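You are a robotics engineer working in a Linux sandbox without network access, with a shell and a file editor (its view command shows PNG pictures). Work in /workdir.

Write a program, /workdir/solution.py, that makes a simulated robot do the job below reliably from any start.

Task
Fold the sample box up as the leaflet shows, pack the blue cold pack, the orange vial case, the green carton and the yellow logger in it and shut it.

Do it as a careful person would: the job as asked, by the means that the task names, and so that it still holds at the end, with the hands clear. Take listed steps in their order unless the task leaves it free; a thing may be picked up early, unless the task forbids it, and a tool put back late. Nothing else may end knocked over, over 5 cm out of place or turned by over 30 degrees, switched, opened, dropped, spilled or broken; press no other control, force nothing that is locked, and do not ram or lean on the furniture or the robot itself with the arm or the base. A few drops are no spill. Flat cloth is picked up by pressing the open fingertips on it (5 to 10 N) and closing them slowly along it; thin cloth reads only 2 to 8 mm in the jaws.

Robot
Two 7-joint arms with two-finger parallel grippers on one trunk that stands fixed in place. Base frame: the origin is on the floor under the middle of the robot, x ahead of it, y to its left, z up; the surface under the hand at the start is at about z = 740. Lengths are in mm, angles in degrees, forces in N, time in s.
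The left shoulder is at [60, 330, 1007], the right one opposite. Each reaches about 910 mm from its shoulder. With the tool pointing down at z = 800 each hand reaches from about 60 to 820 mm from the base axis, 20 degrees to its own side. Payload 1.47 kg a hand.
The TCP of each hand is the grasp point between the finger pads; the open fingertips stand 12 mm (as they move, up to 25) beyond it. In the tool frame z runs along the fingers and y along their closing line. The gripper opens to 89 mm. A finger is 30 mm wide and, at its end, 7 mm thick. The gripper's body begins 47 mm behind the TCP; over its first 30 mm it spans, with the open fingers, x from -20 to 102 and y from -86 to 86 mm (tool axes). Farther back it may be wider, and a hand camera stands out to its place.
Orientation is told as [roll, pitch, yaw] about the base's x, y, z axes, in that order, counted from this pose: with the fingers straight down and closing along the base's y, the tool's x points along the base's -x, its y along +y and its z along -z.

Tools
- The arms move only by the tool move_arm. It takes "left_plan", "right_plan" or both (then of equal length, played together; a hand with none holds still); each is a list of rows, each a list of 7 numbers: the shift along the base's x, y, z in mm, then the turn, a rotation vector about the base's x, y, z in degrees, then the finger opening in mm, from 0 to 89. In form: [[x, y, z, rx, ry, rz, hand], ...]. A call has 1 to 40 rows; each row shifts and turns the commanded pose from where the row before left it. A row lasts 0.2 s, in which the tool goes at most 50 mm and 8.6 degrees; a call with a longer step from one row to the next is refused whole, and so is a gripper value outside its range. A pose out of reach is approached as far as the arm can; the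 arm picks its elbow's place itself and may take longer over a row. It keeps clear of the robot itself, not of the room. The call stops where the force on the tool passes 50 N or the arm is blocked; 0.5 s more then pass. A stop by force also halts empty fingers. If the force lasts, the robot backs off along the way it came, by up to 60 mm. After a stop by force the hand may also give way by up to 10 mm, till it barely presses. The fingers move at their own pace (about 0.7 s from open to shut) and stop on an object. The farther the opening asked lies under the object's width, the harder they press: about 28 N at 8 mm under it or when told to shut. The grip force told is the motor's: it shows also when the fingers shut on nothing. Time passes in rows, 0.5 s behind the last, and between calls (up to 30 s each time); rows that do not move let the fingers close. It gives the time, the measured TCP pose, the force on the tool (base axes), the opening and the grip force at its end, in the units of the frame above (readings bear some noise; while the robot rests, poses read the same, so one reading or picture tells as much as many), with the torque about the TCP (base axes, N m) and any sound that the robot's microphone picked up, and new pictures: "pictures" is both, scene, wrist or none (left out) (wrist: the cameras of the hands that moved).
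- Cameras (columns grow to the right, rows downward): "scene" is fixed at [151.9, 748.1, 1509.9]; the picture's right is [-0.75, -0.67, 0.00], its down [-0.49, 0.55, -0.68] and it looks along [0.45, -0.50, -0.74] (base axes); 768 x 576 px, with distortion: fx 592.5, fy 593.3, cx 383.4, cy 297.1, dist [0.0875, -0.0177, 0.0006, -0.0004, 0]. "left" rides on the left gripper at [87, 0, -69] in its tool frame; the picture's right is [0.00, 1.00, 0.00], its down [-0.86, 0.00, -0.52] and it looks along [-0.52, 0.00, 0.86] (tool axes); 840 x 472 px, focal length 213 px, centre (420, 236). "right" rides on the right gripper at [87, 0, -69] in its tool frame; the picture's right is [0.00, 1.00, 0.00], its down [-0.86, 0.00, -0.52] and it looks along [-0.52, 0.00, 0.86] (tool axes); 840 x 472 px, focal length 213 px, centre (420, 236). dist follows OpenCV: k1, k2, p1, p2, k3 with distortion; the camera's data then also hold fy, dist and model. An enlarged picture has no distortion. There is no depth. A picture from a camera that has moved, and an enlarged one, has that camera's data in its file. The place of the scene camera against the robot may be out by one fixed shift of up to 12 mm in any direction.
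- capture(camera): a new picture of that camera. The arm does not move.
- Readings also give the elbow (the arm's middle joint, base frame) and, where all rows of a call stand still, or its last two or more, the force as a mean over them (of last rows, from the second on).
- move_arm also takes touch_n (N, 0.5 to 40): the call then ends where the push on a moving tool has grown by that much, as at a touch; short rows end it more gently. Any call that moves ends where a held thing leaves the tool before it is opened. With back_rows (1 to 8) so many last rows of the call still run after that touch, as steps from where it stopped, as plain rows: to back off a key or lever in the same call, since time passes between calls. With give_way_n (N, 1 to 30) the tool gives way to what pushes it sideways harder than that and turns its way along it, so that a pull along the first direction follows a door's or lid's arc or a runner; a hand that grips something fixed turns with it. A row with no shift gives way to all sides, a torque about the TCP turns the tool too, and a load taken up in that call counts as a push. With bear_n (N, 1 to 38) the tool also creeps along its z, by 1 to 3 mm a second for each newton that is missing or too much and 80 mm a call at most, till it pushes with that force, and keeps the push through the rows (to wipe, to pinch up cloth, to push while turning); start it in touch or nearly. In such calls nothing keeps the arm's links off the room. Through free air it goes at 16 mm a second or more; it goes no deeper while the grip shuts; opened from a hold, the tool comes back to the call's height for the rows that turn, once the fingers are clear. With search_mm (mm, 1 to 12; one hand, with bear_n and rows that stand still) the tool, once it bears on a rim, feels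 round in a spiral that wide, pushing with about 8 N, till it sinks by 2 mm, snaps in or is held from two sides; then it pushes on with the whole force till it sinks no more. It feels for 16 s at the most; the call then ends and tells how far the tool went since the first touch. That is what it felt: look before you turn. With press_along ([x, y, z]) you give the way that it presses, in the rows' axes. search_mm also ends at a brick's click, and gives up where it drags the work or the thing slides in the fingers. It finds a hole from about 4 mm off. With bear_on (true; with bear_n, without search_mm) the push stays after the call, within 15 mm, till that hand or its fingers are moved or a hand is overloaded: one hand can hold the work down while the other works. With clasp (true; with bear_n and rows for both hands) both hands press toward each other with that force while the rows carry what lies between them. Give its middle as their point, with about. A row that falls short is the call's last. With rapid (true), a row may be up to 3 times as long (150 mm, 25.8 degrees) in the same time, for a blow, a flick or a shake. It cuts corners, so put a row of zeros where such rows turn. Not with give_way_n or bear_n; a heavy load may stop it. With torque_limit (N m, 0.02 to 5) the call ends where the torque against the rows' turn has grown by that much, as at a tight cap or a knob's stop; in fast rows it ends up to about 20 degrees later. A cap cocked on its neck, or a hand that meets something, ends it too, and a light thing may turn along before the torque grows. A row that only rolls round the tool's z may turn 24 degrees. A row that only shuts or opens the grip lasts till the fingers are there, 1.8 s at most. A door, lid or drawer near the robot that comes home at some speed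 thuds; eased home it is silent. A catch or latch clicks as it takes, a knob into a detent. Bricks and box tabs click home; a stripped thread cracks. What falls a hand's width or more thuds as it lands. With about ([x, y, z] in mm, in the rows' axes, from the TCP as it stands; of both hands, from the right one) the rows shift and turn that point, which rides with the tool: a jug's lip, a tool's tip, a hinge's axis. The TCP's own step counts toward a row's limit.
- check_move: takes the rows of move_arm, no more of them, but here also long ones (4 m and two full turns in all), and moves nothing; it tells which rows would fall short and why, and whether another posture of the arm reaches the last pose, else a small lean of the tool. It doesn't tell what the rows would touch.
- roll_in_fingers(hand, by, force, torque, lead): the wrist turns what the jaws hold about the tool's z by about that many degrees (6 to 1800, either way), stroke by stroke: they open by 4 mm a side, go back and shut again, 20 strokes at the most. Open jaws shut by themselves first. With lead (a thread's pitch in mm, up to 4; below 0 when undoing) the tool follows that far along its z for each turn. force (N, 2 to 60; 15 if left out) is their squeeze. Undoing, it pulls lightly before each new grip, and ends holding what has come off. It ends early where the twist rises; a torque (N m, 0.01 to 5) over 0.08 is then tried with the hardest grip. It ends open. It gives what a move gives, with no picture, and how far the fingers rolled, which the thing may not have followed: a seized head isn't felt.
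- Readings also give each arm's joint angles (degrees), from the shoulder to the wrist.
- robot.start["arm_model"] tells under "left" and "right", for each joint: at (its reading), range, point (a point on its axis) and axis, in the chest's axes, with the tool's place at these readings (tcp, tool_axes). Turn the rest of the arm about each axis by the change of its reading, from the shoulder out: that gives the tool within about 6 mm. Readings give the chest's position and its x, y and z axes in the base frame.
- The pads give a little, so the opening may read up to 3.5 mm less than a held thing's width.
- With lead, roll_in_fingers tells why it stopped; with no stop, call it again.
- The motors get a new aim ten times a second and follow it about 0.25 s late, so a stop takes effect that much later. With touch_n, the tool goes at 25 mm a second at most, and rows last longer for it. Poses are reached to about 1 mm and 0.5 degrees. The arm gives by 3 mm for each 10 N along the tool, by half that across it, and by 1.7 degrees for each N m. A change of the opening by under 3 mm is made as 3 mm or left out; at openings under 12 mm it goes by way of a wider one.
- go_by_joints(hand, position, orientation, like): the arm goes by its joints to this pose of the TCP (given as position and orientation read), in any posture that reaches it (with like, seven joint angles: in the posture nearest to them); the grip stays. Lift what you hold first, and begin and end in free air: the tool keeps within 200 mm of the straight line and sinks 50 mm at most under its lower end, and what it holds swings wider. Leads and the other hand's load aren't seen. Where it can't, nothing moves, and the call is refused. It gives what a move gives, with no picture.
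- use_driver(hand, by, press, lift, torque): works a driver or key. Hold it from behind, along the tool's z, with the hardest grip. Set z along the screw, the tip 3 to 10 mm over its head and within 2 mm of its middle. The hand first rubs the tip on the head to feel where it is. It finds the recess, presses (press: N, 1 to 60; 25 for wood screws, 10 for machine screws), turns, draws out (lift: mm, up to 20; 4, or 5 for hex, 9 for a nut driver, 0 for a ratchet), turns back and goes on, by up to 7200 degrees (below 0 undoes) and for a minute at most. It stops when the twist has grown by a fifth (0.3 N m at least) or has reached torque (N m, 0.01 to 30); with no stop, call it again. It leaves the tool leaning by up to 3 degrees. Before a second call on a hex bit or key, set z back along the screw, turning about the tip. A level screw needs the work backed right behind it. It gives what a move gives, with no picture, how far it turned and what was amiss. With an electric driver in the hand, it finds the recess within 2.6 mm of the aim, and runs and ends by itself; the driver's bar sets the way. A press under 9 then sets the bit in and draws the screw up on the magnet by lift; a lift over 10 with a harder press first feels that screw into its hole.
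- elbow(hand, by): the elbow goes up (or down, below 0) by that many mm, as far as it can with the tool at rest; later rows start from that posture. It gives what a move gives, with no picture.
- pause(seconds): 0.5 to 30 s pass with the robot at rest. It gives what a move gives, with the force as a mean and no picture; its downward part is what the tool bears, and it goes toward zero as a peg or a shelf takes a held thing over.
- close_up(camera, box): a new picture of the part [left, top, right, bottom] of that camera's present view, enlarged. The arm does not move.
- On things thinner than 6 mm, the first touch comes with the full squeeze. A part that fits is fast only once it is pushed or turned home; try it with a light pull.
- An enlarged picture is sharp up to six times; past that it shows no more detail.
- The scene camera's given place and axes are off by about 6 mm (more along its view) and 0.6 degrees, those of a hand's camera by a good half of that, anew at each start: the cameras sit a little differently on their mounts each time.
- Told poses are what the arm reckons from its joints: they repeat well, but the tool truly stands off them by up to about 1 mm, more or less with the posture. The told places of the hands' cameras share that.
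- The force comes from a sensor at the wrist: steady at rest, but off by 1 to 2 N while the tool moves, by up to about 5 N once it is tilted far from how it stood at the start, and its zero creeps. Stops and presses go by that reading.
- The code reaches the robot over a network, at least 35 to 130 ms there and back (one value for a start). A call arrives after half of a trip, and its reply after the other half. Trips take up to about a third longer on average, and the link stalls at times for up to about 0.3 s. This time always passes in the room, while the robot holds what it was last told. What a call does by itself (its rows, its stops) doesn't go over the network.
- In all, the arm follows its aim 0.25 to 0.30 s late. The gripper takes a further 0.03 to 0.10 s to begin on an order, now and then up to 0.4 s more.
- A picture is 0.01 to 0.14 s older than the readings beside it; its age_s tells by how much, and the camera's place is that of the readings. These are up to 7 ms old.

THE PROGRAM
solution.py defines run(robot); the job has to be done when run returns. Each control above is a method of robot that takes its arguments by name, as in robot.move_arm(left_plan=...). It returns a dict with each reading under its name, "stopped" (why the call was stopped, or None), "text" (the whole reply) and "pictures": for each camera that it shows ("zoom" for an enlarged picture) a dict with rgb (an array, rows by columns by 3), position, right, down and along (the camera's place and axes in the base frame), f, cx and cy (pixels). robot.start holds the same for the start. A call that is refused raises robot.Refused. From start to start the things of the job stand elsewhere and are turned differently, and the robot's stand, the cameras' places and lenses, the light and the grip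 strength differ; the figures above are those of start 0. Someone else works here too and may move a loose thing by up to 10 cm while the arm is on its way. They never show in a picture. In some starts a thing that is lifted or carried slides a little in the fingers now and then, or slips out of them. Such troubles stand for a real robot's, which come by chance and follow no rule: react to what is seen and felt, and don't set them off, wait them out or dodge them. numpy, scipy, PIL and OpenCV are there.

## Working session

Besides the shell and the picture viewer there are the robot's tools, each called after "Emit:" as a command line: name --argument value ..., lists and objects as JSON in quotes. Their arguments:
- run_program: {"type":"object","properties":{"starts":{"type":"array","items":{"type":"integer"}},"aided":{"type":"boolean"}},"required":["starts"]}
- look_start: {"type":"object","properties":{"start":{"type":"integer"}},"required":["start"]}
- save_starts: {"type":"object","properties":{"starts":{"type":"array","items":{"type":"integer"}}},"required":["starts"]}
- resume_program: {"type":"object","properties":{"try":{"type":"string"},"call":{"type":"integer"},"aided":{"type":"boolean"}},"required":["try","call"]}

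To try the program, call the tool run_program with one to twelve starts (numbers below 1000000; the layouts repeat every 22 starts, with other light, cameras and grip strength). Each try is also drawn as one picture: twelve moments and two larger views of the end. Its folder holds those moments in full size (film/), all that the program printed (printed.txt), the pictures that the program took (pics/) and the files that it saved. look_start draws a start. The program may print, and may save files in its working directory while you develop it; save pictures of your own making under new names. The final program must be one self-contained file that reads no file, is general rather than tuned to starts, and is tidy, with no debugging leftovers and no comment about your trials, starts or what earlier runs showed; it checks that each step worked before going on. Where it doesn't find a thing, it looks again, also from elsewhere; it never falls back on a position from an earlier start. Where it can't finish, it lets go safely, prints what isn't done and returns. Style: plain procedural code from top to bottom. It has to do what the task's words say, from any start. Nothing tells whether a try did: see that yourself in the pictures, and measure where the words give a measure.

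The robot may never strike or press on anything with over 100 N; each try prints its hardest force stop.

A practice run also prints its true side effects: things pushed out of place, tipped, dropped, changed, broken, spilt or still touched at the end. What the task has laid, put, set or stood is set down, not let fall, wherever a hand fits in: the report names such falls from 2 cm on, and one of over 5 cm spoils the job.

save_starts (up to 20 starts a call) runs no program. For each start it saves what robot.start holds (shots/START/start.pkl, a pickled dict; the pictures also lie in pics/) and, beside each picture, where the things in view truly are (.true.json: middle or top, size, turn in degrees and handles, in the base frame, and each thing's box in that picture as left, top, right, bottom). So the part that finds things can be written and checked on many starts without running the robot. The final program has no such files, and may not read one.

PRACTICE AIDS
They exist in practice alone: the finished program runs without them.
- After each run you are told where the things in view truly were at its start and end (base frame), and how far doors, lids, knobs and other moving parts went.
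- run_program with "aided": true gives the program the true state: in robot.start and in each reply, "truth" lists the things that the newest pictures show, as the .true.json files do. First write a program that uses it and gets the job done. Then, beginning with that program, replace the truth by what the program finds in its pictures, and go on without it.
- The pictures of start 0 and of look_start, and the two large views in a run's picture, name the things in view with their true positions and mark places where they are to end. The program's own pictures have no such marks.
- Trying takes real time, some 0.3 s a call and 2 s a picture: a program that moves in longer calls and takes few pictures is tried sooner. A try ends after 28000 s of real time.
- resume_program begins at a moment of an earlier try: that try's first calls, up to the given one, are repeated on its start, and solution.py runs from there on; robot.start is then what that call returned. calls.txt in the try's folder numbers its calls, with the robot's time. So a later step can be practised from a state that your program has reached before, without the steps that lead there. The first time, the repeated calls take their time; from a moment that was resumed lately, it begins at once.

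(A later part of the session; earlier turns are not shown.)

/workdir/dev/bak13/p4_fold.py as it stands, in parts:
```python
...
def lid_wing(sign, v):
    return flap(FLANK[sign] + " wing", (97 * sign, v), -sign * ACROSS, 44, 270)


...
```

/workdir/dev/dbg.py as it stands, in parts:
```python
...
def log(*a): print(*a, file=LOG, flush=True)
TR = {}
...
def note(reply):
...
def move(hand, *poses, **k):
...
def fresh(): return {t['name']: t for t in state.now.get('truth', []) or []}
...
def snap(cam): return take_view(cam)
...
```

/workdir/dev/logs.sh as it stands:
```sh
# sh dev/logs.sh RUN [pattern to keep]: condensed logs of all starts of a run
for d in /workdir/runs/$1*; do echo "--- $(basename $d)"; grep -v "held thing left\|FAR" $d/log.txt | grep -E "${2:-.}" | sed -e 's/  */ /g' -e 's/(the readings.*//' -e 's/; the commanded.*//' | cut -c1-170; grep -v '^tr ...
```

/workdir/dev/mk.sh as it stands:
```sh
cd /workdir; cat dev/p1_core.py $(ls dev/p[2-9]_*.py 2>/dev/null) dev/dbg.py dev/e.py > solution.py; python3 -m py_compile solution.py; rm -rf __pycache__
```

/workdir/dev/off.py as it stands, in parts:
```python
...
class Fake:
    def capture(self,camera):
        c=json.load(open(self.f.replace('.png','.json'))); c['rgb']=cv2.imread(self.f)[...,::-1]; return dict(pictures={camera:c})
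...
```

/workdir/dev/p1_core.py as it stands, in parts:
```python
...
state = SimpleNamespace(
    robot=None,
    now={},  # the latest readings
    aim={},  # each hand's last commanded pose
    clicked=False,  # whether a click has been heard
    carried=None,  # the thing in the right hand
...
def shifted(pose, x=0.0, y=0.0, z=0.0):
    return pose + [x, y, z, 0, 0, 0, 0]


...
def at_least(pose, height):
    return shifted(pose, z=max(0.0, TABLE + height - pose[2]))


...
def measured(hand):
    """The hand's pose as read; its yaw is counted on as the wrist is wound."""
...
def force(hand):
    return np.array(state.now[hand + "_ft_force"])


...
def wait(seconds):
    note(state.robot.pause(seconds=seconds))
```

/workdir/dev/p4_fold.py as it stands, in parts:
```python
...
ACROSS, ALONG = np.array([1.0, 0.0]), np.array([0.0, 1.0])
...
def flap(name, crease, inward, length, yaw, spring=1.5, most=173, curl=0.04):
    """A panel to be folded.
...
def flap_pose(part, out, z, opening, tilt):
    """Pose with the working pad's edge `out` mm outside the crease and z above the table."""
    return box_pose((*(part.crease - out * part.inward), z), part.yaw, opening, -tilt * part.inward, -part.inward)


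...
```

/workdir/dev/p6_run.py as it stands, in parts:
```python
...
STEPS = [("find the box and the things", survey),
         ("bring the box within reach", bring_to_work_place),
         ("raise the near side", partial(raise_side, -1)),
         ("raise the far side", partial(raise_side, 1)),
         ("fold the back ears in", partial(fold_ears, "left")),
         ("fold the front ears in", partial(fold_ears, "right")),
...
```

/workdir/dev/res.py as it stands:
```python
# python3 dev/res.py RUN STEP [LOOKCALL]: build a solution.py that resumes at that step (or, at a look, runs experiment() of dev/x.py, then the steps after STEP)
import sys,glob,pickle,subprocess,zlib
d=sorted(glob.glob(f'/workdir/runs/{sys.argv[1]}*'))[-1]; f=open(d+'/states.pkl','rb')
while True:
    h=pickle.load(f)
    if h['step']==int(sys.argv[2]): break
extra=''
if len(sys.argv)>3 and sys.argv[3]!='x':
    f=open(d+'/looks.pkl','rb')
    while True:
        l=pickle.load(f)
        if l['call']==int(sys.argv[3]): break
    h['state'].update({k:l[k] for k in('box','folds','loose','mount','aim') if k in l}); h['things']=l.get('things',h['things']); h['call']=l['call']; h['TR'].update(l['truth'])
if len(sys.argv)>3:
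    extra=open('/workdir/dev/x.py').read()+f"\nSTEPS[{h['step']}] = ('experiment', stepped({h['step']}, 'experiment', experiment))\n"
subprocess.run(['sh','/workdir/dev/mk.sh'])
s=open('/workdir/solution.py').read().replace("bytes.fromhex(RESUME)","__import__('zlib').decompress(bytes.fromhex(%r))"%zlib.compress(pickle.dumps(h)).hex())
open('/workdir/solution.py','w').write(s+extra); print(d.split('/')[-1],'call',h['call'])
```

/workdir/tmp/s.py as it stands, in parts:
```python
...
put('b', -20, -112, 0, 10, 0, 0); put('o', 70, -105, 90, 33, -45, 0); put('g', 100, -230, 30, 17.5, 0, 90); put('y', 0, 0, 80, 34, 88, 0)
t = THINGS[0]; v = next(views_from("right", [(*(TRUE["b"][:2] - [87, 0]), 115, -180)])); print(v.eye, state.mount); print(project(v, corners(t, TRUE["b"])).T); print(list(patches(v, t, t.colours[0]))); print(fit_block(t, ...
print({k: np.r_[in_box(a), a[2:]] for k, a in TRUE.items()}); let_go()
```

Emit:
run_program --starts '[135,138,7,111,62,30]' --aided true

```text
start 135: the program ran to its end; ended at 715 s after 351 calls; force stops 0; side effects: none; picture: runs/088_start135/film.png
truly, at the start (base frame, mm): sample box middle [503.0, 209.0, 741.0], turned 8.0 degrees; blue cold pack middle [540.0, -72.0, 750.0], turned -56.0 degrees; sample box inside top [503.0, 210.0, 743.0], turned 8.0 degrees; orange vial case middle [736.0, -145.0, 751.0], turned 52.0 degrees; green carton middle [419.0, -120.0, 751.0], turned 38.0 degrees; yellow logger middle [466.0, -248.0, 749.0], turned 24.0 degrees; sample box left side middle [376.0, 190.0, 741.0], turned to 0.0 degrees (shut 90.0, open 0.0); sample box left front ear middle [392.0, 84.0, 741.0], turned to -0.0 degrees (shut 90.0, open 0.0); sample box front wall middle [519.0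, 102.0, 741.0], turned to -0.0 degrees (shut 90.0, open 0.0); sample box left back ear middle [360.0, 296.0, 741.0], turned to 0.0 degrees (shut 90.0, open 0.0); sample box back wall middle [487.0, 316.0, 741.0], turned to -0.0 degrees (shut 90.0, open 0.0); sample box wall top middle [523.0, 72.0, 741.0], turned to -0.0 degrees (shut 90.0, open 0.0); sample box inner wall middle [527.0, 43.0, 741.0], turned to -0.0 degrees (shut 90.0, open 0.0); sample box right side middle [630.0, 228.0, 741.0], turned to 0.0 degrees (shut 90.0, open 0.0); sample box right front ear middle [645.0, 121.0, 741.0], turned to -0.0 degrees (shut 90.0, open 0.0); sample box left lid wing middle [355.0, 404.0, 741.0], turned to 0.0 degrees (shut 90.0, open 0.0)
truly, at the end (base frame, mm): sample box middle [521.0, 95.0, 741.0], turned -1.0 degrees; sample box inside top [521.0, 96.0, 743.0], turned -1.0 degrees; orange vial case middle [563.0, 67.0, 754.0], turned -1.0 degrees; sample box wall top middle [519.0, 16.0, 795.0], turned to 89.6 degrees (shut 90.0, open 0.0); sample box front wall middle [519.0, 13.0, 768.0], turned to 89.5 degrees (shut 90.0, open 0.0); sample box inner wall middle [519.0, 20.0, 768.0], turned to 89.6 degrees (shut 90.0, open 0.0); sample box lid flap middle [519.0, 25.0, 771.0], turned to 86.8 degrees (shut 90.0, open 0.0); sample box right front ear middle [592.0, 15.0, 768.0], turned to 89.6 degrees (shut 90.0, open 0.0); sample box lid middle [521.0, 102.0, 794.0], turned to 92.9 degrees (shut 90.0, open 0.0); sample box left lid wing middle [427.0, 100.0, 773.0], turned to 99.7 degrees (shut 90.0, open 0.0); sample box left side middle [419.0, 97.0, 768.0], turned to 90.1 degrees (shut 90.0, open 0.0); sample box right lid wing middle [616.0, 97.0,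 773.0], turned to 95.1 degrees (shut 90.0, open 0.0); sample box right side middle [622.0, 93.0, 768.0], turned to 89.4 degrees (shut 90.0, open 0.0); sample box left back ear middle [450.0, 174.0, 768.0], turned to 89.6 degrees (shut 90.0, open 0.0); sample box back wall middle [522.0, 177.0, 768.0], turned to 87.7 degrees (shut 90.0, open 0.0); sample box right back ear middle [594.0, 172.0, 768.0], turned to 89.8 degrees (shut 90.0, open 0.0)
truly, parts that move: sample box left side turns from 90 (shut) to 0 (open) degrees: 0 at the start, 0 to 155.8 on the way, 90.1 at the end; sample box left front ear turns from 90 (shut) to 0 (open) degrees: -0 at the start, -62 to 158.1 on the way, 89.6 at the end; sample box front wall turns from 90 (shut) to 0 (open) degrees: -0 at the start, -0 to 90.6 on the way, 89.5 at the end; sample box left back ear turns from 90 (shut) to 0 (open) degrees: 0 at the start, -62 to 158.2 on the way, 89.6 at the end; sample box back wall turns from 90 (shut) to 0 (open) degrees: -0 at the start, -0.3 to 90.5 on the way, 87.7 at the end; sample box wall top turns from 90 (shut) to 0 (open) degrees: -0 at the start, -0 to 98.3 on the way, 89.6 at the end; sample box inner wall turns from 90 (shut) to 0 (open) degrees: -0 at the start, -0 to 110.2 on the way, 89.6 at the end; sample box right side turns from 90 (shut) to 0 (open) degrees: 0 at the start, 0 to 146.8 on the way, 89.4 at the end
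The box is folded, packed and shut.

start 138: the program ran to its end; ended at 799 s after 408 calls; force stops 1, the hardest at 117 N; side effects: none; picture: runs/088_start138/film.png
truly, at the start (base frame, mm): sample box middle [602.0, 100.0, 741.0], turned -9.0 degrees; blue cold pack middle [828.0, -143.0, 750.0], turned 28.0 degrees; sample box inside top [602.0, 102.0, 743.0], turned -9.0 degrees; orange vial case middle [685.0, -290.0, 751.0], turned -59.0 degrees; green carton middle [605.0, -155.0, 751.0], turned -139.0 degrees; yellow logger middle [840.0, -252.0, 749.0], turned 118.0 degrees; sample box left side middle [475.0, 119.0, 741.0], turned to 0.0 degrees (shut 90.0, open 0.0); sample box left back ear middle [491.0, 226.0, 741.0], turned to 0.0 degrees (shut 90.0, open 0.0); sample box left front ear middle [459.0, 13.0, 741.0], turned to -0.0 degrees (shut 90.0, open 0.0); sample box back wall middle [618.0, 207.0, 741.0], turned to -0.0 degrees (shut 90.0, open 0.0); sample box front wall middle [585.0, -7.0, 741.0], turned to -0.0 degrees (shut 90.0, open 0.0); sample box inner wall middle [576.0, -66.0, 741.0], turned to -0.0 degrees (shut 90.0, open 0.0); sample box left lid wing middle [518.0, 330.0, 741.0], turned to 0.0 degrees (shut 90.0, open 0.0); sample box wall top middle [581.0, -37.0, 741.0], turned to -0.0 degrees (shut 90.0, open 0.0); sample box lid middle [634.0, 309.0, 741.0], turned to 0.0 degrees (shut 90.0, open 0.0); sample box right side middle [728.0, 80.0, 741.0], turned to 0.0 degrees (shut 90.0, open 0.0)
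truly, at the end (base frame, mm): sample box middle [549.0, 82.0, 741.0], turned 1.0 degrees; blue cold pack middle [508.0, 113.0, 753.0], turned 1.0 degrees; sample box inside top [549.0, 83.0, 743.0], turned 1.0 degrees; orange vial case middle [592.0, 57.0, 754.0], turned 2.0 degrees; yellow logger middle [593.0, 120.0, 752.0], turned 92.0 degrees; sample box wall top middle [551.0, 3.0, 794.0], turned to 91.4 degrees (shut 90.0, open 0.0); sample box front wall middle [551.0, 0.0, 768.0], turned to 89.5 degrees (shut 90.0, open 0.0); sample box inner wall middle [550.0, 7.0, 768.0], turned to 87.8 degrees (shut 90.0, open 0.0); sample box lid flap middle [550.0, 11.0, 769.0], turned to 86.1 degrees (shut 90.0, open 0.0); sample box right front ear middle [623.0, 5.0, 768.0], turned to 89.6 degrees (shut 90.0, open 0.0); sample box lid middle [549.0, 89.0, 793.0], turned to 93.6 degrees (shut 90.0, open 0.0); sample box left side middle [447.0, 79.0, 768.0], turned to 90.5 degrees (shut 90.0, open 0.0); sample box left lid wing middle [455.0, 84.0, 772.0], turned to 99.7 degrees (shut 90.0, open 0.0); sample box right lid wing middle [644.0, 88.0, 772.0], turned to 94.5 degrees (shut 90.0, open 0.0); sample box right side middle [650.0, 84.0, 768.0], turned to 89.5 degrees (shut 90.0, open 0.0); sample box left back ear middle [475.0, 158.0, 768.0], turned to 89.5 degrees (shut 90.0, open 0.0)
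truly, parts that move: sample box left side turns from 90 (shut) to 0 (open) degrees: 0 at the start, 0 to 157.6 on the way, 90.5 at the end; sample box left back ear turns from 90 (shut) to 0 (open) degrees: 0 at the start, -67.8 to 157.9 on the way, 89.5 at the end; sample box left front ear turns from 90 (shut) to 0 (open) degrees: -0 at the start, -67.8 to 160.9 on the way, 89.6 at the end; sample box back wall turns from 90 (shut) to 0 (open) degrees: -0 at the start, -0.3 to 90.5 on the way, 87.7 at the end; sample box front wall turns from 90 (shut) to 0 (open) degrees: -0 at the start, -0.1 to 90.6 on the way, 89.5 at the end; sample box inner wall turns from 90 (shut) to 0 (open) degrees: -0 at the start, -0 to 109 on the way, 87.8 at the end; sample box left lid wing turns from 90 (shut) to 0 (open) degrees: 0 at the start, -1.9 to 167.7 on the way, 99.7 at the end; sample box wall top turns from 90 (shut) to 0 (open) degrees: -0 at the start, -0 to 98.4 on the way, 91.4 at the end
The box is folded, packed and shut.

start 7: the program ran to its end; ended at 702 s after 341 calls; force stops 0; side effects: none; picture: runs/088_start7/film.png
truly, at the start (base frame, mm): sample box middle [563.0, 126.0, 741.0], turned 142.0 degrees; blue cold pack middle [679.0, -302.0, 750.0], turned 102.0 degrees; sample box inside top [562.0, 124.0, 743.0], turned 142.0 degrees; orange vial case middle [547.0, -218.0, 751.0], turned 65.0 degrees; green carton middle [697.0, -182.0, 751.0], turned -150.0 degrees; yellow logger middle [490.0, -370.0, 749.0], turned 8.0 degrees; sample box right back ear middle [396.0, 119.0, 741.0], turned to 0.0 degrees (shut 90.0, open 0.0); sample box right lid wing middle [339.0, 28.0, 741.0], turned to 0.0 degrees (shut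 90.0, open 0.0); sample box back wall middle [497.0, 40.0, 741.0], turned to -0.0 degrees (shut 90.0, open 0.0); sample box lid middle [434.0, -41.0, 741.0], turned to -0.0 degrees (shut 90.0, open 0.0); sample box lid flap middle [373.0, -119.0, 741.0], turned to 0.0 degrees (shut 90.0, open 0.0); sample box right side middle [461.0, 204.0, 741.0], turned to 0.0 degrees (shut 90.0, open 0.0); sample box left lid wing middle [524.0, -116.0, 741.0], turned to 0.0 degrees (shut 90.0, open 0.0); sample box left back ear middle [598.0, -38.0, 741.0], turned to 0.0 degrees (shut 90.0, open 0.0); sample box right front ear middle [527.0, 289.0, 741.0], turned to -0.0 degrees (shut 90.0, open 0.0); sample box left side middle [664.0, 47.0, 741.0], turned to 0.0 degrees (shut 90.0, open 0.0)
truly, at the end (base frame, mm): sample box middle [524.0, 102.0, 741.0], turned 0.0 degrees; blue cold pack middle [484.0, 134.0, 753.0], turned 180.0 degrees; sample box inside top [524.0, 104.0, 743.0], turned 0.0 degrees; green carton middle [480.0, 73.0, 754.0], turned 180.0 degrees; sample box wall top middle [523.0, 24.0, 794.0], turned to 92.9 degrees (shut 90.0, open 0.0); sample box front wall middle [523.0, 20.0, 768.0], turned to 89.5 degrees (shut 90.0, open 0.0); sample box inner wall middle [523.0, 27.0, 768.0], turned to 86.3 degrees (shut 90.0, open 0.0); sample box lid flap middle [523.0, 32.0, 771.0], turned to 86.9 degrees (shut 90.0, open 0.0); sample box right front ear middle [595.0, 23.0, 768.0], turned to 89.6 degrees (shut 90.0, open 0.0); sample box lid middle [524.0, 109.0, 794.0], turned to 92.9 degrees (shut 90.0, open 0.0); sample box left lid wing middle [430.0, 107.0, 773.0], turned to 98.8 degrees (shut 90.0, open 0.0); sample box left side middle [422.0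, 103.0, 768.0], turned to 90.1 degrees (shut 90.0, open 0.0); sample box right lid wing middle [619.0, 105.0, 773.0], turned to 95.8 degrees (shut 90.0, open 0.0); sample box right side middle [625.0, 101.0, 768.0], turned to 90.0 degrees (shut 90.0, open 0.0); sample box left back ear middle [452.0, 181.0, 768.0], turned to 89.5 degrees (shut 90.0, open 0.0); sample box back wall middle [525.0, 185.0, 768.0], turned to 87.7 degrees (shut 90.0, open 0.0)
truly, parts that move: sample box right back ear turns from 90 (shut) to 0 (open) degrees: 0 at the start, -47.2 to 158.4 on the way, 89.6 at the end; sample box right lid wing turns from 90 (shut) to 0 (open) degrees: 0 at the start, 0 to 166.6 on the way, 95.8 at the end; sample box back wall turns from 90 (shut) to 0 (open) degrees: -0 at the start, -0.5 to 90.5 on the way, 87.7 at the end; sample box lid turns from 90 (shut) to 0 (open) degrees: -0 at the start, -0.4 to 92.9 on the way, 92.9 at the end; sample box lid flap turns from 90 (shut) to 0 (open) degrees: 0 at the start, 0 to 110.2 on the way, 86.9 at the end; sample box right side turns from 90 (shut) to 0 (open) degrees: 0 at the start, 0 to 151.7 on the way, 90 at the end; sample box left lid wing turns from 90 (shut) to 0 (open) degrees: 0 at the start, 0 to 166 on the way, 98.8 at the end; sample box left back ear turns from 90 (shut) to 0 (open) degrees: 0 at the start, -49 to 158.7 on the way, 89.5 at the end
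The box is folded, packed and shut.

start 111: the program ran to its end; ended at 725 s after 356 calls; force stops 0; side effects: none; picture: runs/088_start111/film.png
truly, at the start (base frame, mm): sample box middle [634.0, 112.0, 741.0], turned 21.0 degrees; blue cold pack middle [660.0, -182.0, 750.0], turned 108.0 degrees; sample box inside top [633.0, 114.0, 743.0], turned 21.0 degrees; orange vial case middle [542.0, -132.0, 751.0], turned -21.0 degrees; green carton middle [480.0, -244.0, 751.0], turned -81.0 degrees; yellow logger middle [550.0, -245.0, 749.0], turned 167.0 degrees; sample box left back ear middle [476.0, 168.0, 741.0], turned to 0.0 degrees (shut 90.0, open 0.0); sample box left lid wing middle [449.0, 272.0, 741.0], turned to 0.0 degrees (shut 90.0, open 0.0); sample box left side middle [514.0, 67.0, 741.0], turned to 0.0 degrees (shut 90.0, open 0.0); sample box back wall middle [596.0, 214.0, 741.0], turned to -0.0 degrees (shut 90.0, open 0.0); sample box lid middle [560.0, 310.0, 741.0], turned to 0.0 degrees (shut 90.0, open 0.0); sample box left front ear middle [552.0, -33.0, 741.0], turned to -0.0 degrees (shut 90.0, open 0.0); sample box inner wall middle [693.0, -45.0, 741.0], turned to -0.0 degrees (shut 90.0, open 0.0); sample box wall top middle [682.0, -17.0, 741.0], turned to -0.0 degrees (shut 90.0, open 0.0); sample box lid flap middle [525.0, 402.0, 741.0], turned to 0.0 degrees (shut 90.0, open 0.0); sample box front wall middle [672.0, 11.0, 741.0], turned to -0.0 degrees (shut 90.0, open 0.0)
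truly, at the end (base frame, mm): sample box middle [522.0, 85.0, 741.0], turned -1.0 degrees; blue cold pack middle [482.0, 116.0, 753.0], turned 179.0 degrees; sample box inside top [522.0, 87.0, 743.0], turned -1.0 degrees; sample box wall top middle [521.0, 6.0, 794.0], turned to 92.7 degrees (shut 90.0, open 0.0); sample box front wall middle [521.0, 3.0, 768.0], turned to 89.5 degrees (shut 90.0, open 0.0); sample box inner wall middle [521.0, 10.0, 768.0], turned to 86.5 degrees (shut 90.0, open 0.0); sample box lid flap middle [521.0, 15.0, 771.0], turned to 87.0 degrees (shut 90.0, open 0.0); sample box lid middle [522.0, 92.0, 794.0], turned to 92.7 degrees (shut 90.0, open 0.0); sample box left lid wing middle [428.0, 90.0, 774.0], turned to 99.8 degrees (shut 90.0, open 0.0); sample box left side middle [420.0, 86.0, 768.0], turned to 90.1 degrees (shut 90.0, open 0.0); sample box right lid wing middle [617.0, 88.0, 774.0], turned to 95.2 degrees (shut 90.0, open 0.0); sample box right side middle [623.0, 84.0, 768.0], turned to 90.2 degrees (shut 90.0, open 0.0); sample box left back ear middle [451.0, 164.0, 768.0], turned to 89.5 degrees (shut 90.0, open 0.0); sample box back wall middle [523.0, 168.0, 768.0], turned to 87.7 degrees (shut 90.0, open 0.0); sample box right back ear middle [595.0, 162.0, 768.0], turned to 90.0 degrees (shut 90.0, open 0.0)
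truly, parts that move: sample box left back ear turns from 90 (shut) to 0 (open) degrees: 0 at the start, -64.8 to 158.5 on the way, 89.5 at the end; sample box left lid wing turns from 90 (shut) to 0 (open) degrees: 0 at the start, 0 to 167.6 on the way, 99.8 at the end; sample box left side turns from 90 (shut) to 0 (open) degrees: 0 at the start, 0 to 156.6 on the way, 90.1 at the end; sample box back wall turns from 90 (shut) to 0 (open) degrees: -0 at the start, -0.2 to 90.5 on the way, 87.7 at the end; sample box lid turns from 90 (shut) to 0 (open) degrees: 0 at the start, 0 to 92.7 on the way, 92.7 at the end; sample box left front ear turns from 90 (shut) to 0 (open) degrees: -0 at the start, -64.8 to 157.7 on the way, 89.6 at the end; sample box inner wall turns from 90 (shut) to 0 (open) degrees: -0 at the start, -0 to 109.1 on the way, 86.5 at the end; sample box wall top turns from 90 (shut) to 0 (open) degrees: -0 at the start, -0 to 98.1 on the way, 92.7 at the end
The box is folded, packed and shut.

start 62: the program ran to its end; ended at 702 s after 354 calls; force stops 0; side effects: none; picture: runs/088_start62/film.png
truly, at the start (base frame, mm): sample box middle [639.0, 51.0, 741.0], turned 29.0 degrees; blue cold pack middle [565.0, -183.0, 750.0], turned -19.0 degrees; sample box inside top [638.0, 53.0, 743.0], turned 29.0 degrees; orange vial case middle [515.0, -317.0, 751.0], turned -120.0 degrees; green carton middle [734.0, -221.0, 751.0], turned 93.0 degrees; yellow logger middle [616.0, -257.0, 749.0], turned 88.0 degrees; sample box left back ear middle [475.0, 83.0, 741.0], turned to 0.0 degrees (shut 90.0, open 0.0); sample box left lid wing middle [432.0, 182.0, 741.0], turned to 0.0 degrees (shut 90.0, open 0.0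); sample box left side middle [527.0, -11.0, 741.0], turned to 0.0 degrees (shut 90.0, open 0.0); sample box back wall middle [586.0, 146.0, 741.0], turned to -0.0 degrees (shut 90.0, open 0.0); sample box lid middle [536.0, 236.0, 741.0], turned to 0.0 degrees (shut 90.0, open 0.0); sample box left front ear middle [579.0, -105.0, 741.0], turned to -0.0 degrees (shut 90.0, open 0.0); sample box lid flap middle [489.0, 322.0, 741.0], turned to 0.0 degrees (shut 90.0, open 0.0); sample box right back ear middle [699.0, 208.0, 741.0], turned to 0.0 degrees (shut 90.0, open 0.0); sample box front wall middle [691.0, -43.0, 741.0], turned to -0.0 degrees (shut 90.0, open 0.0); sample box right lid wing middle [637.0, 296.0, 741.0], turned to 0.0 degrees (shut 90.0, open 0.0)
truly, at the end (base frame, mm): sample box middle [520.0, 102.0, 741.0], turned 1.0 degrees; blue cold pack middle [480.0, 132.0, 753.0], turned 1.0 degrees; sample box inside top [520.0, 104.0, 743.0], turned 1.0 degrees; green carton middle [478.0, 72.0, 754.0], turned 1.0 degrees; yellow logger middle [565.0, 139.0, 752.0], turned 91.0 degrees; sample box wall top middle [521.0, 24.0, 795.0], turned to 89.3 degrees (shut 90.0, open 0.0); sample box front wall middle [521.0, 20.0, 768.0], turned to 89.5 degrees (shut 90.0, open 0.0); sample box inner wall middle [521.0, 28.0, 769.0], turned to 89.9 degrees (shut 90.0, open 0.0); sample box lid flap middle [521.0, 31.0, 769.0], turned to 88.7 degrees (shut 90.0, open 0.0); sample box right front ear middle [594.0, 25.0, 768.0], turned to 89.6 degrees (shut 90.0, open 0.0); sample box lid middle [520.0, 108.0, 793.0], turned to 91.5 degrees (shut 90.0, open 0.0); sample box left lid wing middle [426.0, 103.0, 773.0], turned to 99.8 degrees (shut 90.0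, open 0.0); sample box left side middle [418.0, 101.0, 768.0], turned to 89.9 degrees (shut 90.0, open 0.0); sample box right lid wing middle [615.0, 106.0, 773.0], turned to 95.2 degrees (shut 90.0, open 0.0); sample box right side middle [622.0, 104.0, 768.0], turned to 89.4 degrees (shut 90.0, open 0.0); sample box left back ear middle [446.0, 179.0, 768.0], turned to 90.9 degrees (shut 90.0, open 0.0)
truly, parts that move: sample box left back ear turns from 90 (shut) to 0 (open) degrees: 0 at the start, -67.1 to 158.6 on the way, 90.9 at the end; sample box left lid wing turns from 90 (shut) to 0 (open) degrees: 0 at the start, 0 to 167.6 on the way, 99.8 at the end; sample box left side turns from 90 (shut) to 0 (open) degrees: 0 at the start, 0 to 157.4 on the way, 89.9 at the end; sample box back wall turns from 90 (shut) to 0 (open) degrees: -0 at the start, -0.4 to 90.5 on the way, 89.7 at the end; sample box lid turns from 90 (shut) to 0 (open) degrees: 0 at the start, -0.4 to 91.5 on the way, 91.5 at the end; sample box left front ear turns from 90 (shut) to 0 (open) degrees: -0 at the start, -67.1 to 156.5 on the way, 89.6 at the end; sample box lid flap turns from 90 (shut) to 0 (open) degrees: 0 at the start, 0 to 109.4 on the way, 88.7 at the end; sample box right back ear turns from 90 (shut) to 0 (open) degrees: 0 at the start, -27.9 to 158.4 on the way, 89.6 at the end
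The box is folded, packed and shut.

start 30: the program ran to its end; ended at 711 s after 354 calls; force stops 0; side effects: none; picture: runs/088_start30/film.png
truly, at the start (base frame, mm): sample box middle [478.0, 212.0, 741.0], turned 36.0 degrees; blue cold pack middle [482.0, -88.0, 750.0], turned 39.0 degrees; sample box inside top [477.0, 214.0, 743.0], turned 36.0 degrees; orange vial case middle [522.0, -257.0, 751.0], turned -25.0 degrees; green carton middle [400.0, -224.0, 751.0], turned 0.0 degrees; yellow logger middle [579.0, -121.0, 749.0], turned -95.0 degrees; sample box left side middle [375.0, 137.0, 741.0], turned to 0.0 degrees (shut 90.0, open 0.0); sample box front wall middle [542.0, 125.0, 741.0], turned to -0.0 degrees (shut 90.0, open 0.0); sample box left front ear middle [438.0, 50.0, 741.0], turned to -0.0 degrees (shut 90.0, open 0.0); sample box back wall middle [415.0, 300.0, 741.0], turned to -0.0 degrees (shut 90.0, open 0.0); sample box left back ear middle [311.0, 224.0, 741.0], turned to 0.0 degrees (shut 90.0, open 0.0); sample box wall top middle [560.0, 101.0, 741.0], turned to -0.0 degrees (shut 90.0, open 0.0); sample box inner wall middle [577.0, 77.0, 741.0], turned to -0.0 degrees (shut 90.0, open 0.0); sample box right side middle [582.0, 288.0, 741.0], turned to 0.0 degrees (shut 90.0, open 0.0); sample box right front ear middle [645.0, 201.0, 741.0], turned to -0.0 degrees (shut 90.0, open 0.0); sample box right back ear middle [519.0, 375.0, 741.0], turned to 0.0 degrees (shut 90.0, open 0.0)
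truly, at the end (base frame, mm): sample box middle [523.0, 104.0, 741.0], turned 1.0 degrees; sample box inside top [523.0, 106.0, 743.0], turned 1.0 degrees; green carton middle [481.0, 75.0, 754.0], turned 1.0 degrees; sample box wall top middle [524.0, 26.0, 795.0], turned to 88.6 degrees (shut 90.0, open 0.0); sample box front wall middle [524.0, 22.0, 768.0], turned to 89.5 degrees (shut 90.0, open 0.0); sample box inner wall middle [524.0, 30.0, 769.0], turned to 90.6 degrees (shut 90.0, open 0.0); sample box lid flap middle [524.0, 34.0, 771.0], turned to 87.4 degrees (shut 90.0, open 0.0); sample box right front ear middle [597.0, 27.0, 768.0], turned to 89.6 degrees (shut 90.0, open 0.0); sample box lid middle [523.0, 111.0, 794.0], turned to 92.5 degrees (shut 90.0, open 0.0); sample box left lid wing middle [429.0, 107.0, 774.0], turned to 98.8 degrees (shut 90.0, open 0.0); sample box left side middle [421.0, 103.0, 768.0], turned to 90.1 degrees (shut 90.0, open 0.0); sample box right lid wing middle [618.0, 109.0, 773.0], turned to 95.5 degrees (shut 90.0, open 0.0); sample box right side middle [625.0, 106.0, 768.0], turned to 89.3 degrees (shut 90.0, open 0.0); sample box left back ear middle [450.0, 182.0, 768.0], turned to 89.5 degrees (shut 90.0, open 0.0); sample box back wall middle [522.0, 187.0, 768.0], turned to 88.1 degrees (shut 90.0, open 0.0); sample box right back ear middle [594.0, 184.0, 768.0], turned to 89.5 degrees (shut 90.0, open 0.0)
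truly, parts that move: sample box left side turns from 90 (shut) to 0 (open) degrees: 0 at the start, 0 to 158 on the way, 90.1 at the end; sample box front wall turns from 90 (shut) to 0 (open) degrees: -0 at the start, -0 to 90.6 on the way, 89.5 at the end; sample box left front ear turns from 90 (shut) to 0 (open) degrees: -0 at the start, -69.1 to 157.9 on the way, 89.6 at the end; sample box back wall turns from 90 (shut) to 0 (open) degrees: -0 at the start, -0.5 to 90.5 on the way, 88.1 at the end; sample box left back ear turns from 90 (shut) to 0 (open) degrees: 0 at the start, -69.1 to 157.3 on the way, 89.5 at the end; sample box wall top turns from 90 (shut) to 0 (open) degrees: -0 at the start, -0 to 98.1 on the way, 88.6 at the end; sample box inner wall turns from 90 (shut) to 0 (open) degrees: -0 at the start, -0 to 110.1 on the way, 90.6 at the end; sample box right side turns from 90 (shut) to 0 (open) degrees: 0 at the start, 0 to 146.7 on the way, 89.3 at the end
The box is folded, packed and shut.
```

```bash
cd /workdir; sh dev/logs.sh 088 "STOP|FAILED|RECOVER|LOST|== (3|5|13) |BAD" ; cat > dev/x.py <<'EOF'
def where(tag):
    snap('left'); t = fresh().get('sample box') or TR['sample box']
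    log(tag, 't', state.now['t'], t['centre'], t['yaw'], 'R', measured('right'), force('right'))
def experiment():
    where('start')
    move('right', shifted(measured('right'), z=15))
    where('holder lifted')
    part = lid_wing(1, 215) if 'lid_wing' in globals() else flap('far wing', (97, 215), -ACROSS, 44, 270)
    move('right', shifted(measured('right'), y=-60, z=100))
    where('holder away')
    goal = flap_pose(part, part.length + 6, 6, 89, 3)
    for pose in np.linspace(measured('left'), goal, 12)[1:6]:
        move('left', pose)
        where('down')
    note(state.robot.capture(camera='scene'))
    sys.exit()
EOF
sed -i 's/^    sys.exit()/    STEPS.clear()/' dev/x.py; python3 dev/res.py 084_start138 5 203
```

```text
--- 088_start111
#67 t158 == 3 box[539.7 240.6 1.7] NbE-36 NfE-36 NS93 FbE-14 FfE-14 FS88
#105 t238 == 5 box[544.6 238.7 1.3] NbE91 NfE92 NS88 FbE92 FfE90 FS86
#356 t725 == 13 box[521.6 83.2 -0.7] b88 f90 inner86 NbE90 NfE90 NW100 NS90 lid93 flap87 FbE90 FfE90 FW95 FS90 top93
The box is folded, packed and shut.
--- 088_start135
#77 t173 == 3 box[543.8 238.8 1. ] NbE-34 NfE-34 NS92 FbE-13 FfE-13 FS87
#115 t256 == 5 box[545.8 235.8 0.4] NbE92 NfE92 NS89 FbE91 FfE90 FS87
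#351 t715 == 13 box[520.7 94.2 -1. ] b88 f90 inner90 NbE90 NfE90 NW100 NS90 lid93 flap87 FbE90 FfE90 FW95 FS89 top90
The box is folded, packed and shut.
--- 088_start138
 LOST b #35 in take w43.1 f0.9 tip[ 262.5 -204.1 5.6]
#103 t214 == 3 box[568.4 219.4 1.2] NbE-38 NfE-38 NS94 FbE-13 FfE-13 FS87
#141 t293 == 5 box[569.8 216.9 0.6] NbE90 NfE93 NS88 FbE90 FfE91 FS85
 STOP 231 stopped in row 4 (right hand): the force on the tool passed its limit at 117 N 
FAILED move:196 < move:1524 < glide:212 < push_up:1057 < set_fold:1071 < fold_wing:1279 the right hand was knocked off the box
#240 t480 RECOVERED box[474.4 122.7 -16.7] {'FW': 13, 'NW': 102} f90 inner87 NbE90 NfE90 NW100 NS91 FbE90 FfE90 FW19 FS90 top92
#408 t799 == 13 box[548.8 81.5 1.8] b88 f90 inner88 NbE90 NfE90 NW100 NS90 lid94 flap86 FbE90 FfE90 FW94 FS90 top91
The box is folded, packed and shut.
--- 088_start30
#67 t157 == 3 box[543.2 238. 2. ] NbE-39 NfE-39 NS94 FbE-13 FfE-13 FS87
#105 t237 == 5 box[547. 234.3 1.6] NbE91 NfE90 NS89 FbE91 FfE90 FS85
#354 t711 == 13 box[524.4 104.1 1.2] b88 f90 inner91 NbE90 NfE90 NW99 NS90 lid92 flap87 FbE90 FfE90 FW96 FS89 top89
The box is folded, packed and shut.
--- 088_start62
#67 t156 == 3 box[540.5 236.9 0.6] NbE-37 NfE-37 NS94 FbE-13 FfE-13 FS87
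#105 t232 == 5 box[547.1 235. 0.5] NbE91 NfE90 NS88 FbE91 FfE90 FS86
#354 t702 == 13 box[521.2 100.9 1. ] b90 f90 inner90 NbE91 NfE90 NW100 NS90 lid92 flap89 FbE90 FfE90 FW95 FS89 top89
The box is folded, packed and shut.
--- 088_start7
#69 t168 == 3 box[517.8 229.8 -2.2] NbE-25 NfE-25 NS90 FbE-22 FfE-22 FS90
#107 t246 == 5 box[517.9 228.3 -2.9] NbE91 NfE92 NS87 FbE91 FfE90 FS88
#341 t702 == 13 box[522.7 101. -0.4] b88 f90 inner86 NbE90 NfE90 NW99 NS90 lid93 flap87 FbE90 FfE90 FW96 FS90 top93
The box is folded, packed and shut.
084_start138 call 203
```

Emit:
resume_program --try "084_start138" --call 203 --aided true

```text
start 138: the program ran to its end; ended at 418 s after 16 calls; force stops 1, the hardest at 90 N; side effects: none; picture: runs/089_start138/film.png
truly, at the start (base frame, mm): sample box middle [602.0, 100.0, 741.0], turned -9.0 degrees; blue cold pack middle [828.0, -143.0, 750.0], turned 28.0 degrees; sample box inside top [602.0, 102.0, 743.0], turned -9.0 degrees; orange vial case middle [685.0, -290.0, 751.0], turned -59.0 degrees; green carton middle [605.0, -155.0, 751.0], turned -139.0 degrees; yellow logger middle [840.0, -252.0, 749.0], turned 118.0 degrees; sample box left side middle [475.0, 119.0, 741.0], turned to 0.0 degrees (shut 90.0, open 0.0); sample box left back ear middle [491.0, 226.0, 741.0], turned to 0.0 degrees (shut 90.0, open 0.0); sample box left front ear middle [459.0, 13.0, 741.0], turned to -0.0 degrees (shut 90.0, open 0.0); sample box back wall middle [618.0, 207.0, 741.0], turned to -0.0 degrees (shut 90.0, open 0.0); sample box front wall middle [585.0, -7.0, 741.0], turned to -0.0 degrees (shut 90.0, open 0.0); sample box inner wall middle [576.0, -66.0, 741.0], turned to -0.0 degrees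 (shut 90.0, open 0.0); sample box left lid wing middle [518.0, 330.0, 741.0], turned to 0.0 degrees (shut 90.0, open 0.0); sample box wall top middle [581.0, -37.0, 741.0], turned to -0.0 degrees (shut 90.0, open 0.0); sample box lid middle [634.0, 309.0, 741.0], turned to 0.0 degrees (shut 90.0, open 0.0); sample box right side middle [728.0, 80.0, 741.0], turned to 0.0 degrees (shut 90.0, open 0.0)
truly, at the end (base frame, mm): sample box middle [498.0, 100.0, 742.0], turned -19.0 degrees; sample box inside top [499.0, 102.0, 743.0], turned -19.0 degrees; sample box right lid wing middle [681.0, 264.0, 742.0], turned to 1.2 degrees (shut 90.0, open 0.0); sample box lid middle [569.0, 300.0, 741.0], turned to 0.0 degrees (shut 90.0, open 0.0); sample box right back ear middle [593.0, 150.0, 768.0], turned to 90.5 degrees (shut 90.0, open 0.0); sample box lid flap middle [602.0, 392.0, 742.0], turned to 0.8 degrees (shut 90.0, open 0.0); sample box back wall middle [534.0, 202.0, 741.0], turned to -0.0 degrees (shut 90.0, open 0.0); sample box left back ear middle [456.0, 197.0, 768.0], turned to 91.6 degrees (shut 90.0, open 0.0); sample box right side middle [594.0, 66.0, 768.0], turned to 89.3 degrees (shut 90.0, open 0.0); sample box left lid wing middle [482.0, 334.0, 762.0], turned to 100.0 degrees (shut 90.0, open 0.0); sample box left side middle [403.0, 134.0, 768.0], turned to 90.2 degrees (shut 90.0, open 0.0); sample box wall top middle [472.0, 26.0, 795.0], turned to 90.2 degrees (shut 90.0, open 0.0); sample box inner wall middle [474.0, 30.0, 768.0], turned to 89.1 degrees (shut 90.0, open 0.0); sample box front wall middle [471.0, 23.0, 768.0], turned to 89.5 degrees (shut 90.0, open 0.0); leaflet middle [967.0, 143.0, 873.0], turned -83.0 degrees
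truly, parts that move: sample box left side turns from 90 (shut) to 0 (open) degrees: 0 at the start, 0 to 90.2 on the way, 90.2 at the end; sample box left back ear turns from 90 (shut) to 0 (open) degrees: 0 at the start, 0 to 91.9 on the way, 91.6 at the end; sample box left front ear turns from 90 (shut) to 0 (open) degrees: -0 at the start, -0 to -0 on the way, -0 at the end; sample box back wall turns from 90 (shut) to 0 (open) degrees: -0 at the start, -0 to -0 on the way, -0 at the end; sample box front wall turns from 90 (shut) to 0 (open) degrees: -0 at the start, -0 to 89.5 on the way, 89.5 at the end; sample box inner wall turns from 90 (shut) to 0 (open) degrees: -0 at the start, -0 to 89.1 on the way, 89.1 at the end; sample box left lid wing turns from 90 (shut) to 0 (open) degrees: 0 at the start, 0 to 100.1 on the way, 100 at the end; sample box wall top turns from 90 (shut) to 0 (open) degrees: -0 at the start, -0 to 90.2 on the way, 90.2 at the end
The box is folded, packed and shut.
```

```bash
cd /workdir && grep -v "look#" runs/089_start138/log.txt | cut -c1-200
```

```text
start t 409.9 [551.0, 92.0, 742.0] -1.0 R [ 554.6  250.5  771.5 -269.5   -1.8  -26.7    0. ] [ 3.5  0.4 30. ]
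    STOP 205 stopped in row 1 (right hand): the force on the tool passed its limit at 90 N (the readings are from after the stop); the commanded pose is 
holder lifted t 410.8 [499.0, 101.0, 742.0] -19.0 R [ 553.3  250.8  772.1 -269.4   -1.2  -26.3    0. ] [-1.3 -0.6  2.9]
holder away t 412.9 [498.0, 100.0, 742.0] -19.0 R [ 553.4  190.4  869.9 -269.4   -1.3  -26.4    0. ] [ 0.2  0.2 -0.2]
down t 414.6 [498.0, 100.0, 742.0] -19.0 R [ 553.4  190.3  870.  -269.4   -1.3  -26.4    0. ] [ 0.2  0.1 -0.3]
down t 415.5 [498.0, 100.0, 742.0] -19.0 R [ 553.4  190.4  869.9 -269.4   -1.4  -26.4    0. ] [ 0.2  0.1 -0.1]
down t 416.4 [498.0, 100.0, 742.0] -19.0 R [ 553.4  190.3  869.9 -269.4   -1.3  -26.4    0. ] [ 0.2  0.1 -0.3]
down t 417.3 [498.0, 100.0, 742.0] -19.0 R [ 553.3  190.3  870.  -269.4   -1.4  -26.4    0. ] [ 0.   0.3 -0.2]
down t 418.2 [498.0, 100.0, 742.0] -19.0 R [ 553.4  190.4  870.  -269.4   -1.3  -26.4    0. ] [ 0.   0.1 -0.2]
#219 t418 == 5 box[550.9  95.   -0.9] f90 inner89 NbE92 NfE90 NW100 NS90 flap1 FbE90 FfE90 FW1 FS89  top90
```

```bash
cd /workdir && cat > dev/x.py <<'EOF'
def where(tag):
    note(state.robot.capture(camera='left')); t = fresh().get('sample box') or TR['sample box']
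    log(tag, 't', state.now['t'], t['centre'], t['yaw'], t.get('tilt'), 'L', measured('left')[:3], 'R', force('right'))
def experiment():
    where('start')
    move('right', shifted(measured('right'), z=15), shifted(measured('right'), y=-60, z=100))
    where('holder away')
    part = flap('far wing', (97, 215), -ACROSS, 44, 270)
    goal = flap_pose(part, part.length + 6, 6, 89, 3)
    move('left', at_least(goal, 105))
    for _ in range(4): where('above')
    for _ in range(3):
        move('left', at_least(goal, 60)); where('down')
        move('left', at_least(goal, 105)); where('up')
    for _ in range(3):
        wait(15); where('waited')
        move('left', at_least(goal, 60)); where('down')
        move('left', at_least(goal, 105)); where('up')
    STEPS.clear()
EOF
python3 dev/res.py 084_start138 5 201; grep -n "look#22\|look#21\|STOP\|push_up .W\|pry0 .W" runs/088_start138/log.txt | cut -c1-110; sed -n '218,232p' runs/088_start138/calls.txt | tr '\n' ';'
```

```text
084_start138 call 201
52:    STOP 174 stopped in row 3 (right hand): the held thing left the tool; the commanded pose is now the mea
62:    pry0 NW #208 out43.6 z-0.6 push9.1 up-3.9 ['-2']
63:    pry0 NW #212 out30.6 z23.5 push16.4 up-4.7 ['30']
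64:#215 t430 push_up NW l tip[-51.5 243.9  11.1] F[-1.4 -0.5  3.8] g31 f90 inner87 NbE90 NfE90 NW167 NS90 FbE9
65:  look#219 l ok n163/203 a[0 0] err[ 0.3  3.8 -0.2] NW102/100
67:  look#221 l ok n231/260 a[0 0] err[ 1.2  3.1 -0.1] NW103/100
68:    pry0 FW #224 out43.3 z1.9 push8.8 up0.7 ['2']
69:    pry0 FW #228 out27.9 z30.9 push9.3 up-2.5 ['42']
70:    STOP 231 stopped in row 4 (right hand): the force on the tool passed its limit at 117 N (the readings a
78:    pry0 FW #256 out40.8 z0.7 push3.7 up-0.5 ['19']
79:    pry0 FW #260 out19.9 z26.5 push4.8 up-1.0 ['62']
80:#263 t525 push_up FW l tip[ 54.6 244.7  12.1] F[0.4 0.  4.3] g30 f90 inner88 NbE90 NfE90 NW100 NS91 FbE90 F
218 442.7 s move_arm;219 442.7 s capture;220 444.9 s move_arm;221 445.0 s capture;222 447.1 s move_arm;223 448.1 s move_arm;224 450.7 s move_arm;225 452.1 s move_arm;226 453.4 s move_arm;227 454.8 s move_arm;228 458.2 s move_arm;229 459.6 s move_arm;230 461.6 s move_arm;231 462.8 s move_arm;232 464.6 s move_arm;
```

Emit:
resume_program --try "084_start138" --call 201 --aided true

```text
start 138: the program ran to its end; ended at 474 s after 38 calls; force stops 0; side effects: none; picture: runs/090_start138/film.png
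truly, at the start (base frame, mm): sample box middle [602.0, 100.0, 741.0], turned -9.0 degrees; blue cold pack middle [828.0, -143.0, 750.0], turned 28.0 degrees; sample box inside top [602.0, 102.0, 743.0], turned -9.0 degrees; orange vial case middle [685.0, -290.0, 751.0], turned -59.0 degrees; green carton middle [605.0, -155.0, 751.0], turned -139.0 degrees; yellow logger middle [840.0, -252.0, 749.0], turned 118.0 degrees; sample box left side middle [475.0, 119.0, 741.0], turned to 0.0 degrees (shut 90.0, open 0.0); sample box left back ear middle [491.0, 226.0, 741.0], turned to 0.0 degrees (shut 90.0, open 0.0); sample box left front ear middle [459.0, 13.0, 741.0], turned to -0.0 degrees (shut 90.0, open 0.0); sample box back wall middle [618.0, 207.0, 741.0], turned to -0.0 degrees (shut 90.0, open 0.0); sample box front wall middle [585.0, -7.0, 741.0], turned to -0.0 degrees (shut 90.0, open 0.0); sample box inner wall middle [576.0, -66.0, 741.0], turned to -0.0 degrees (shut 90.0, open 0.0); sample box left lid wing middle [518.0, 330.0, 741.0], turned to 0.0 degrees (shut 90.0, open 0.0); sample box wall top middle [581.0, -37.0, 741.0], turned to -0.0 degrees (shut 90.0, open 0.0); sample box lid middle [634.0, 309.0, 741.0], turned to 0.0 degrees (shut 90.0, open 0.0); sample box right side middle [728.0, 80.0, 741.0], turned to 0.0 degrees (shut 90.0, open 0.0)
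truly, at the end (base frame, mm): sample box middle [543.0, 79.0, 742.0], turned 0.0 degrees; sample box inside top [543.0, 81.0, 743.0], turned 0.0 degrees; sample box back wall middle [543.0, 187.0, 742.0], turned to -0.0 degrees (shut 90.0, open 0.0); sample box right lid wing middle [660.0, 294.0, 742.0], turned to 0.2 degrees (shut 90.0, open 0.0); sample box right back ear middle [615.0, 157.0, 768.0], turned to 90.7 degrees (shut 90.0, open 0.0); sample box left back ear middle [471.0, 156.0, 768.0], turned to 91.8 degrees (shut 90.0, open 0.0); sample box lid middle [542.0, 290.0, 741.0], turned to 0.0 degrees (shut 90.0, open 0.0); sample box left side middle [441.0, 79.0, 768.0], turned to 90.1 degrees (shut 90.0, open 0.0); sample box right side middle [645.0, 79.0, 768.0], turned to 89.3 degrees (shut 90.0, open 0.0); sample box left lid wing middle [449.0, 293.0, 762.0], turned to 100.1 degrees (shut 90.0, open 0.0); sample box lid flap middle [542.0, 389.0, 742.0], turned to 0.0 degrees (shut 90.0, open 0.0); sample box wall top middle [543.0, 0.0, 795.0], turned to 90.2 degrees (shut 90.0, open 0.0); sample box inner wall middle [543.0, 4.0, 768.0], turned to 89.0 degrees (shut 90.0, open 0.0); sample box front wall middle [543.0, -3.0, 768.0], turned to 89.5 degrees (shut 90.0, open 0.0); leaflet middle [967.0, 143.0, 873.0], turned -83.0 degrees
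truly, parts that move: sample box left side turns from 90 (shut) to 0 (open) degrees: 0 at the start, 0 to 157.1 on the way, 90.1 at the end; sample box left back ear turns from 90 (shut) to 0 (open) degrees: 0 at the start, -66.1 to 158.7 on the way, 91.8 at the end; sample box left front ear turns from 90 (shut) to 0 (open) degrees: -0 at the start, -66.1 to 159.3 on the way, 89.6 at the end; sample box back wall turns from 90 (shut) to 0 (open) degrees: -0 at the start, -0.3 to 0.2 on the way, -0 at the end; sample box front wall turns from 90 (shut) to 0 (open) degrees: -0 at the start, -0 to 90.6 on the way, 89.5 at the end; sample box inner wall turns from 90 (shut) to 0 (open) degrees: -0 at the start, -0 to 109 on the way, 89 at the end; sample box left lid wing turns from 90 (shut) to 0 (open) degrees: 0 at the start, -1.4 to 167.8 on the way, 100.1 at the end; sample box wall top turns from 90 (shut) to 0 (open) degrees: -0 at the start, -0 to 98.3 on the way, 90.2 at the end
The box is folded, packed and shut.
```

```bash
cd /workdir && grep -v "look#" runs/090_start138/log.txt | cut -c1-200
```

```text
start t 408.4 [551.0, 92.0, 742.0] -1.0 0 L [551.3 364.6 861.8] R [ 3.8  0.6 29.3]
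holder away t 410.1 [543.0, 79.0, 742.0] 0.0 0 L [551.2 364.3 861.8] R [ 0.7  0.7 -0.5]
above t 412.1 [543.0, 79.0, 742.0] 0.0 0 L [654.4 311.  845.9] R [ 0.   0.1 -0.3]
above t 412.1 [543.0, 79.0, 742.0] 0.0 0 L [654.4 311.  845.9] R [ 0.   0.1 -0.3]
above t 412.1 [543.0, 79.0, 742.0] 0.0 0 L [654.4 311.  845.9] R [ 0.   0.1 -0.3]
above t 412.1 [543.0, 79.0, 742.0] 0.0 0 L [654.4 311.  845.9] R [ 0.   0.1 -0.3]
down t 413.6 [543.0, 79.0, 742.0] 0.0 0 L [654.7 310.2 800.4] R [ 0.2  0.1 -0.3]
up t 415.2 [543.0, 79.0, 742.0] 0.0 0 L [654.9 309.2 843.6] R [-0.1  0.  -0.2]
down t 416.1 [543.0, 79.0, 742.0] 0.0 0 L [656.6 309.3 803.1] R [-0.3  0.1 -0.3]
up t 416.9 [543.0, 79.0, 742.0] 0.0 0 L [652.6 309.6 841.3] R [ 0.   0.  -0.4]
down t 418.6 [543.0, 79.0, 742.0] 0.0 0 L [656.3 309.7 802.3] R [ 0.4 -0.1  0. ]
up t 419.4 [543.0, 79.0, 742.0] 0.0 0 L [654.4 310.6 844.1] R [0.2 0.2 0.2]
waited t 435.0 [543.0, 79.0, 742.0] 0.0 0 L [655.  310.5 845.3] R [0.1 0.2 0. ]
down t 436.2 [543.0, 79.0, 742.0] 0.0 0 L [654.9 309.7 799.5] R [ 0.1  0.1 -0.1]
up t 438.1 [543.0, 79.0, 742.0] 0.0 0 L [654.3 310.6 844.8] R [0.1 0.1 0.1]
waited t 453.7 [543.0, 79.0, 742.0] 0.0 0 L [654.5 310.5 844.3] R [0.2 0.  0.1]
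down t 454.7 [543.0, 79.0, 742.0] 0.0 0 L [654.6 310.1 799.2] R [0.3 0.1 0.2]
up t 455.8 [543.0, 79.0, 742.0] 0.0 0 L [655.2 310.1 845.8] R [0.4 0.1 0.4]
waited t 471.4 [543.0, 79.0, 742.0] 0.0 0 L [655.2 310.  845.5] R [ 0.5 -0.2  0.2]
down t 472.4 [543.0, 79.0, 742.0] 0.0 0 L [655.5 309.4 800.2] R [0.3 0.  0.1]
up t 474.1 [543.0, 79.0, 742.0] 0.0 0 L [654.5 309.5 843.2] R [ 0.3 -0.1 -0.1]
#239 t474 == 5 box[553.3  94.2   0.4] f90 inner89 NbE92 NfE90 NW100 NS90 FbE91 FfE90 FS89  top90
```

```bash
cd /workdir; cat > dev/x.py <<'EOF'
def where(tag):
    note(state.robot.capture(camera='left')); t = fresh().get('sample box') or TR['sample box']; l = fresh().get('sample box lid', {})
    log(tag, 't', state.now['t'], t['centre'], t['yaw'], l.get('centre'), l.get('now'), 'R', measured('right')[:6], force('right'), state.now['right_grip_width'], state.now['right_finger_force'], state.now.get('stopped'))
def experiment():
    where('start')
    for _ in range(8):
        wait(0.5); where('p')
    for _ in range(8):
        wait(10); where('p')
    part = flap('far wing', (97, 215), -ACROSS, 44, 270)
    goal = flap_pose(part, part.length + 6, 6, 89, 3)
    try:
        move('left', at_least(goal, 105)); where('above')
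        for _ in range(3):
            wait(0.5); where('p')
        for _ in range(3):
            move('left', at_least(goal, 60)); where('down')
            move('left', at_least(goal, 105)); where('up')
    except Failed as e:
        where(str(e))
    STEPS.clear()
EOF
python3 dev/res.py 084_start138 5 201
```

```text
084_start138 call 201
```

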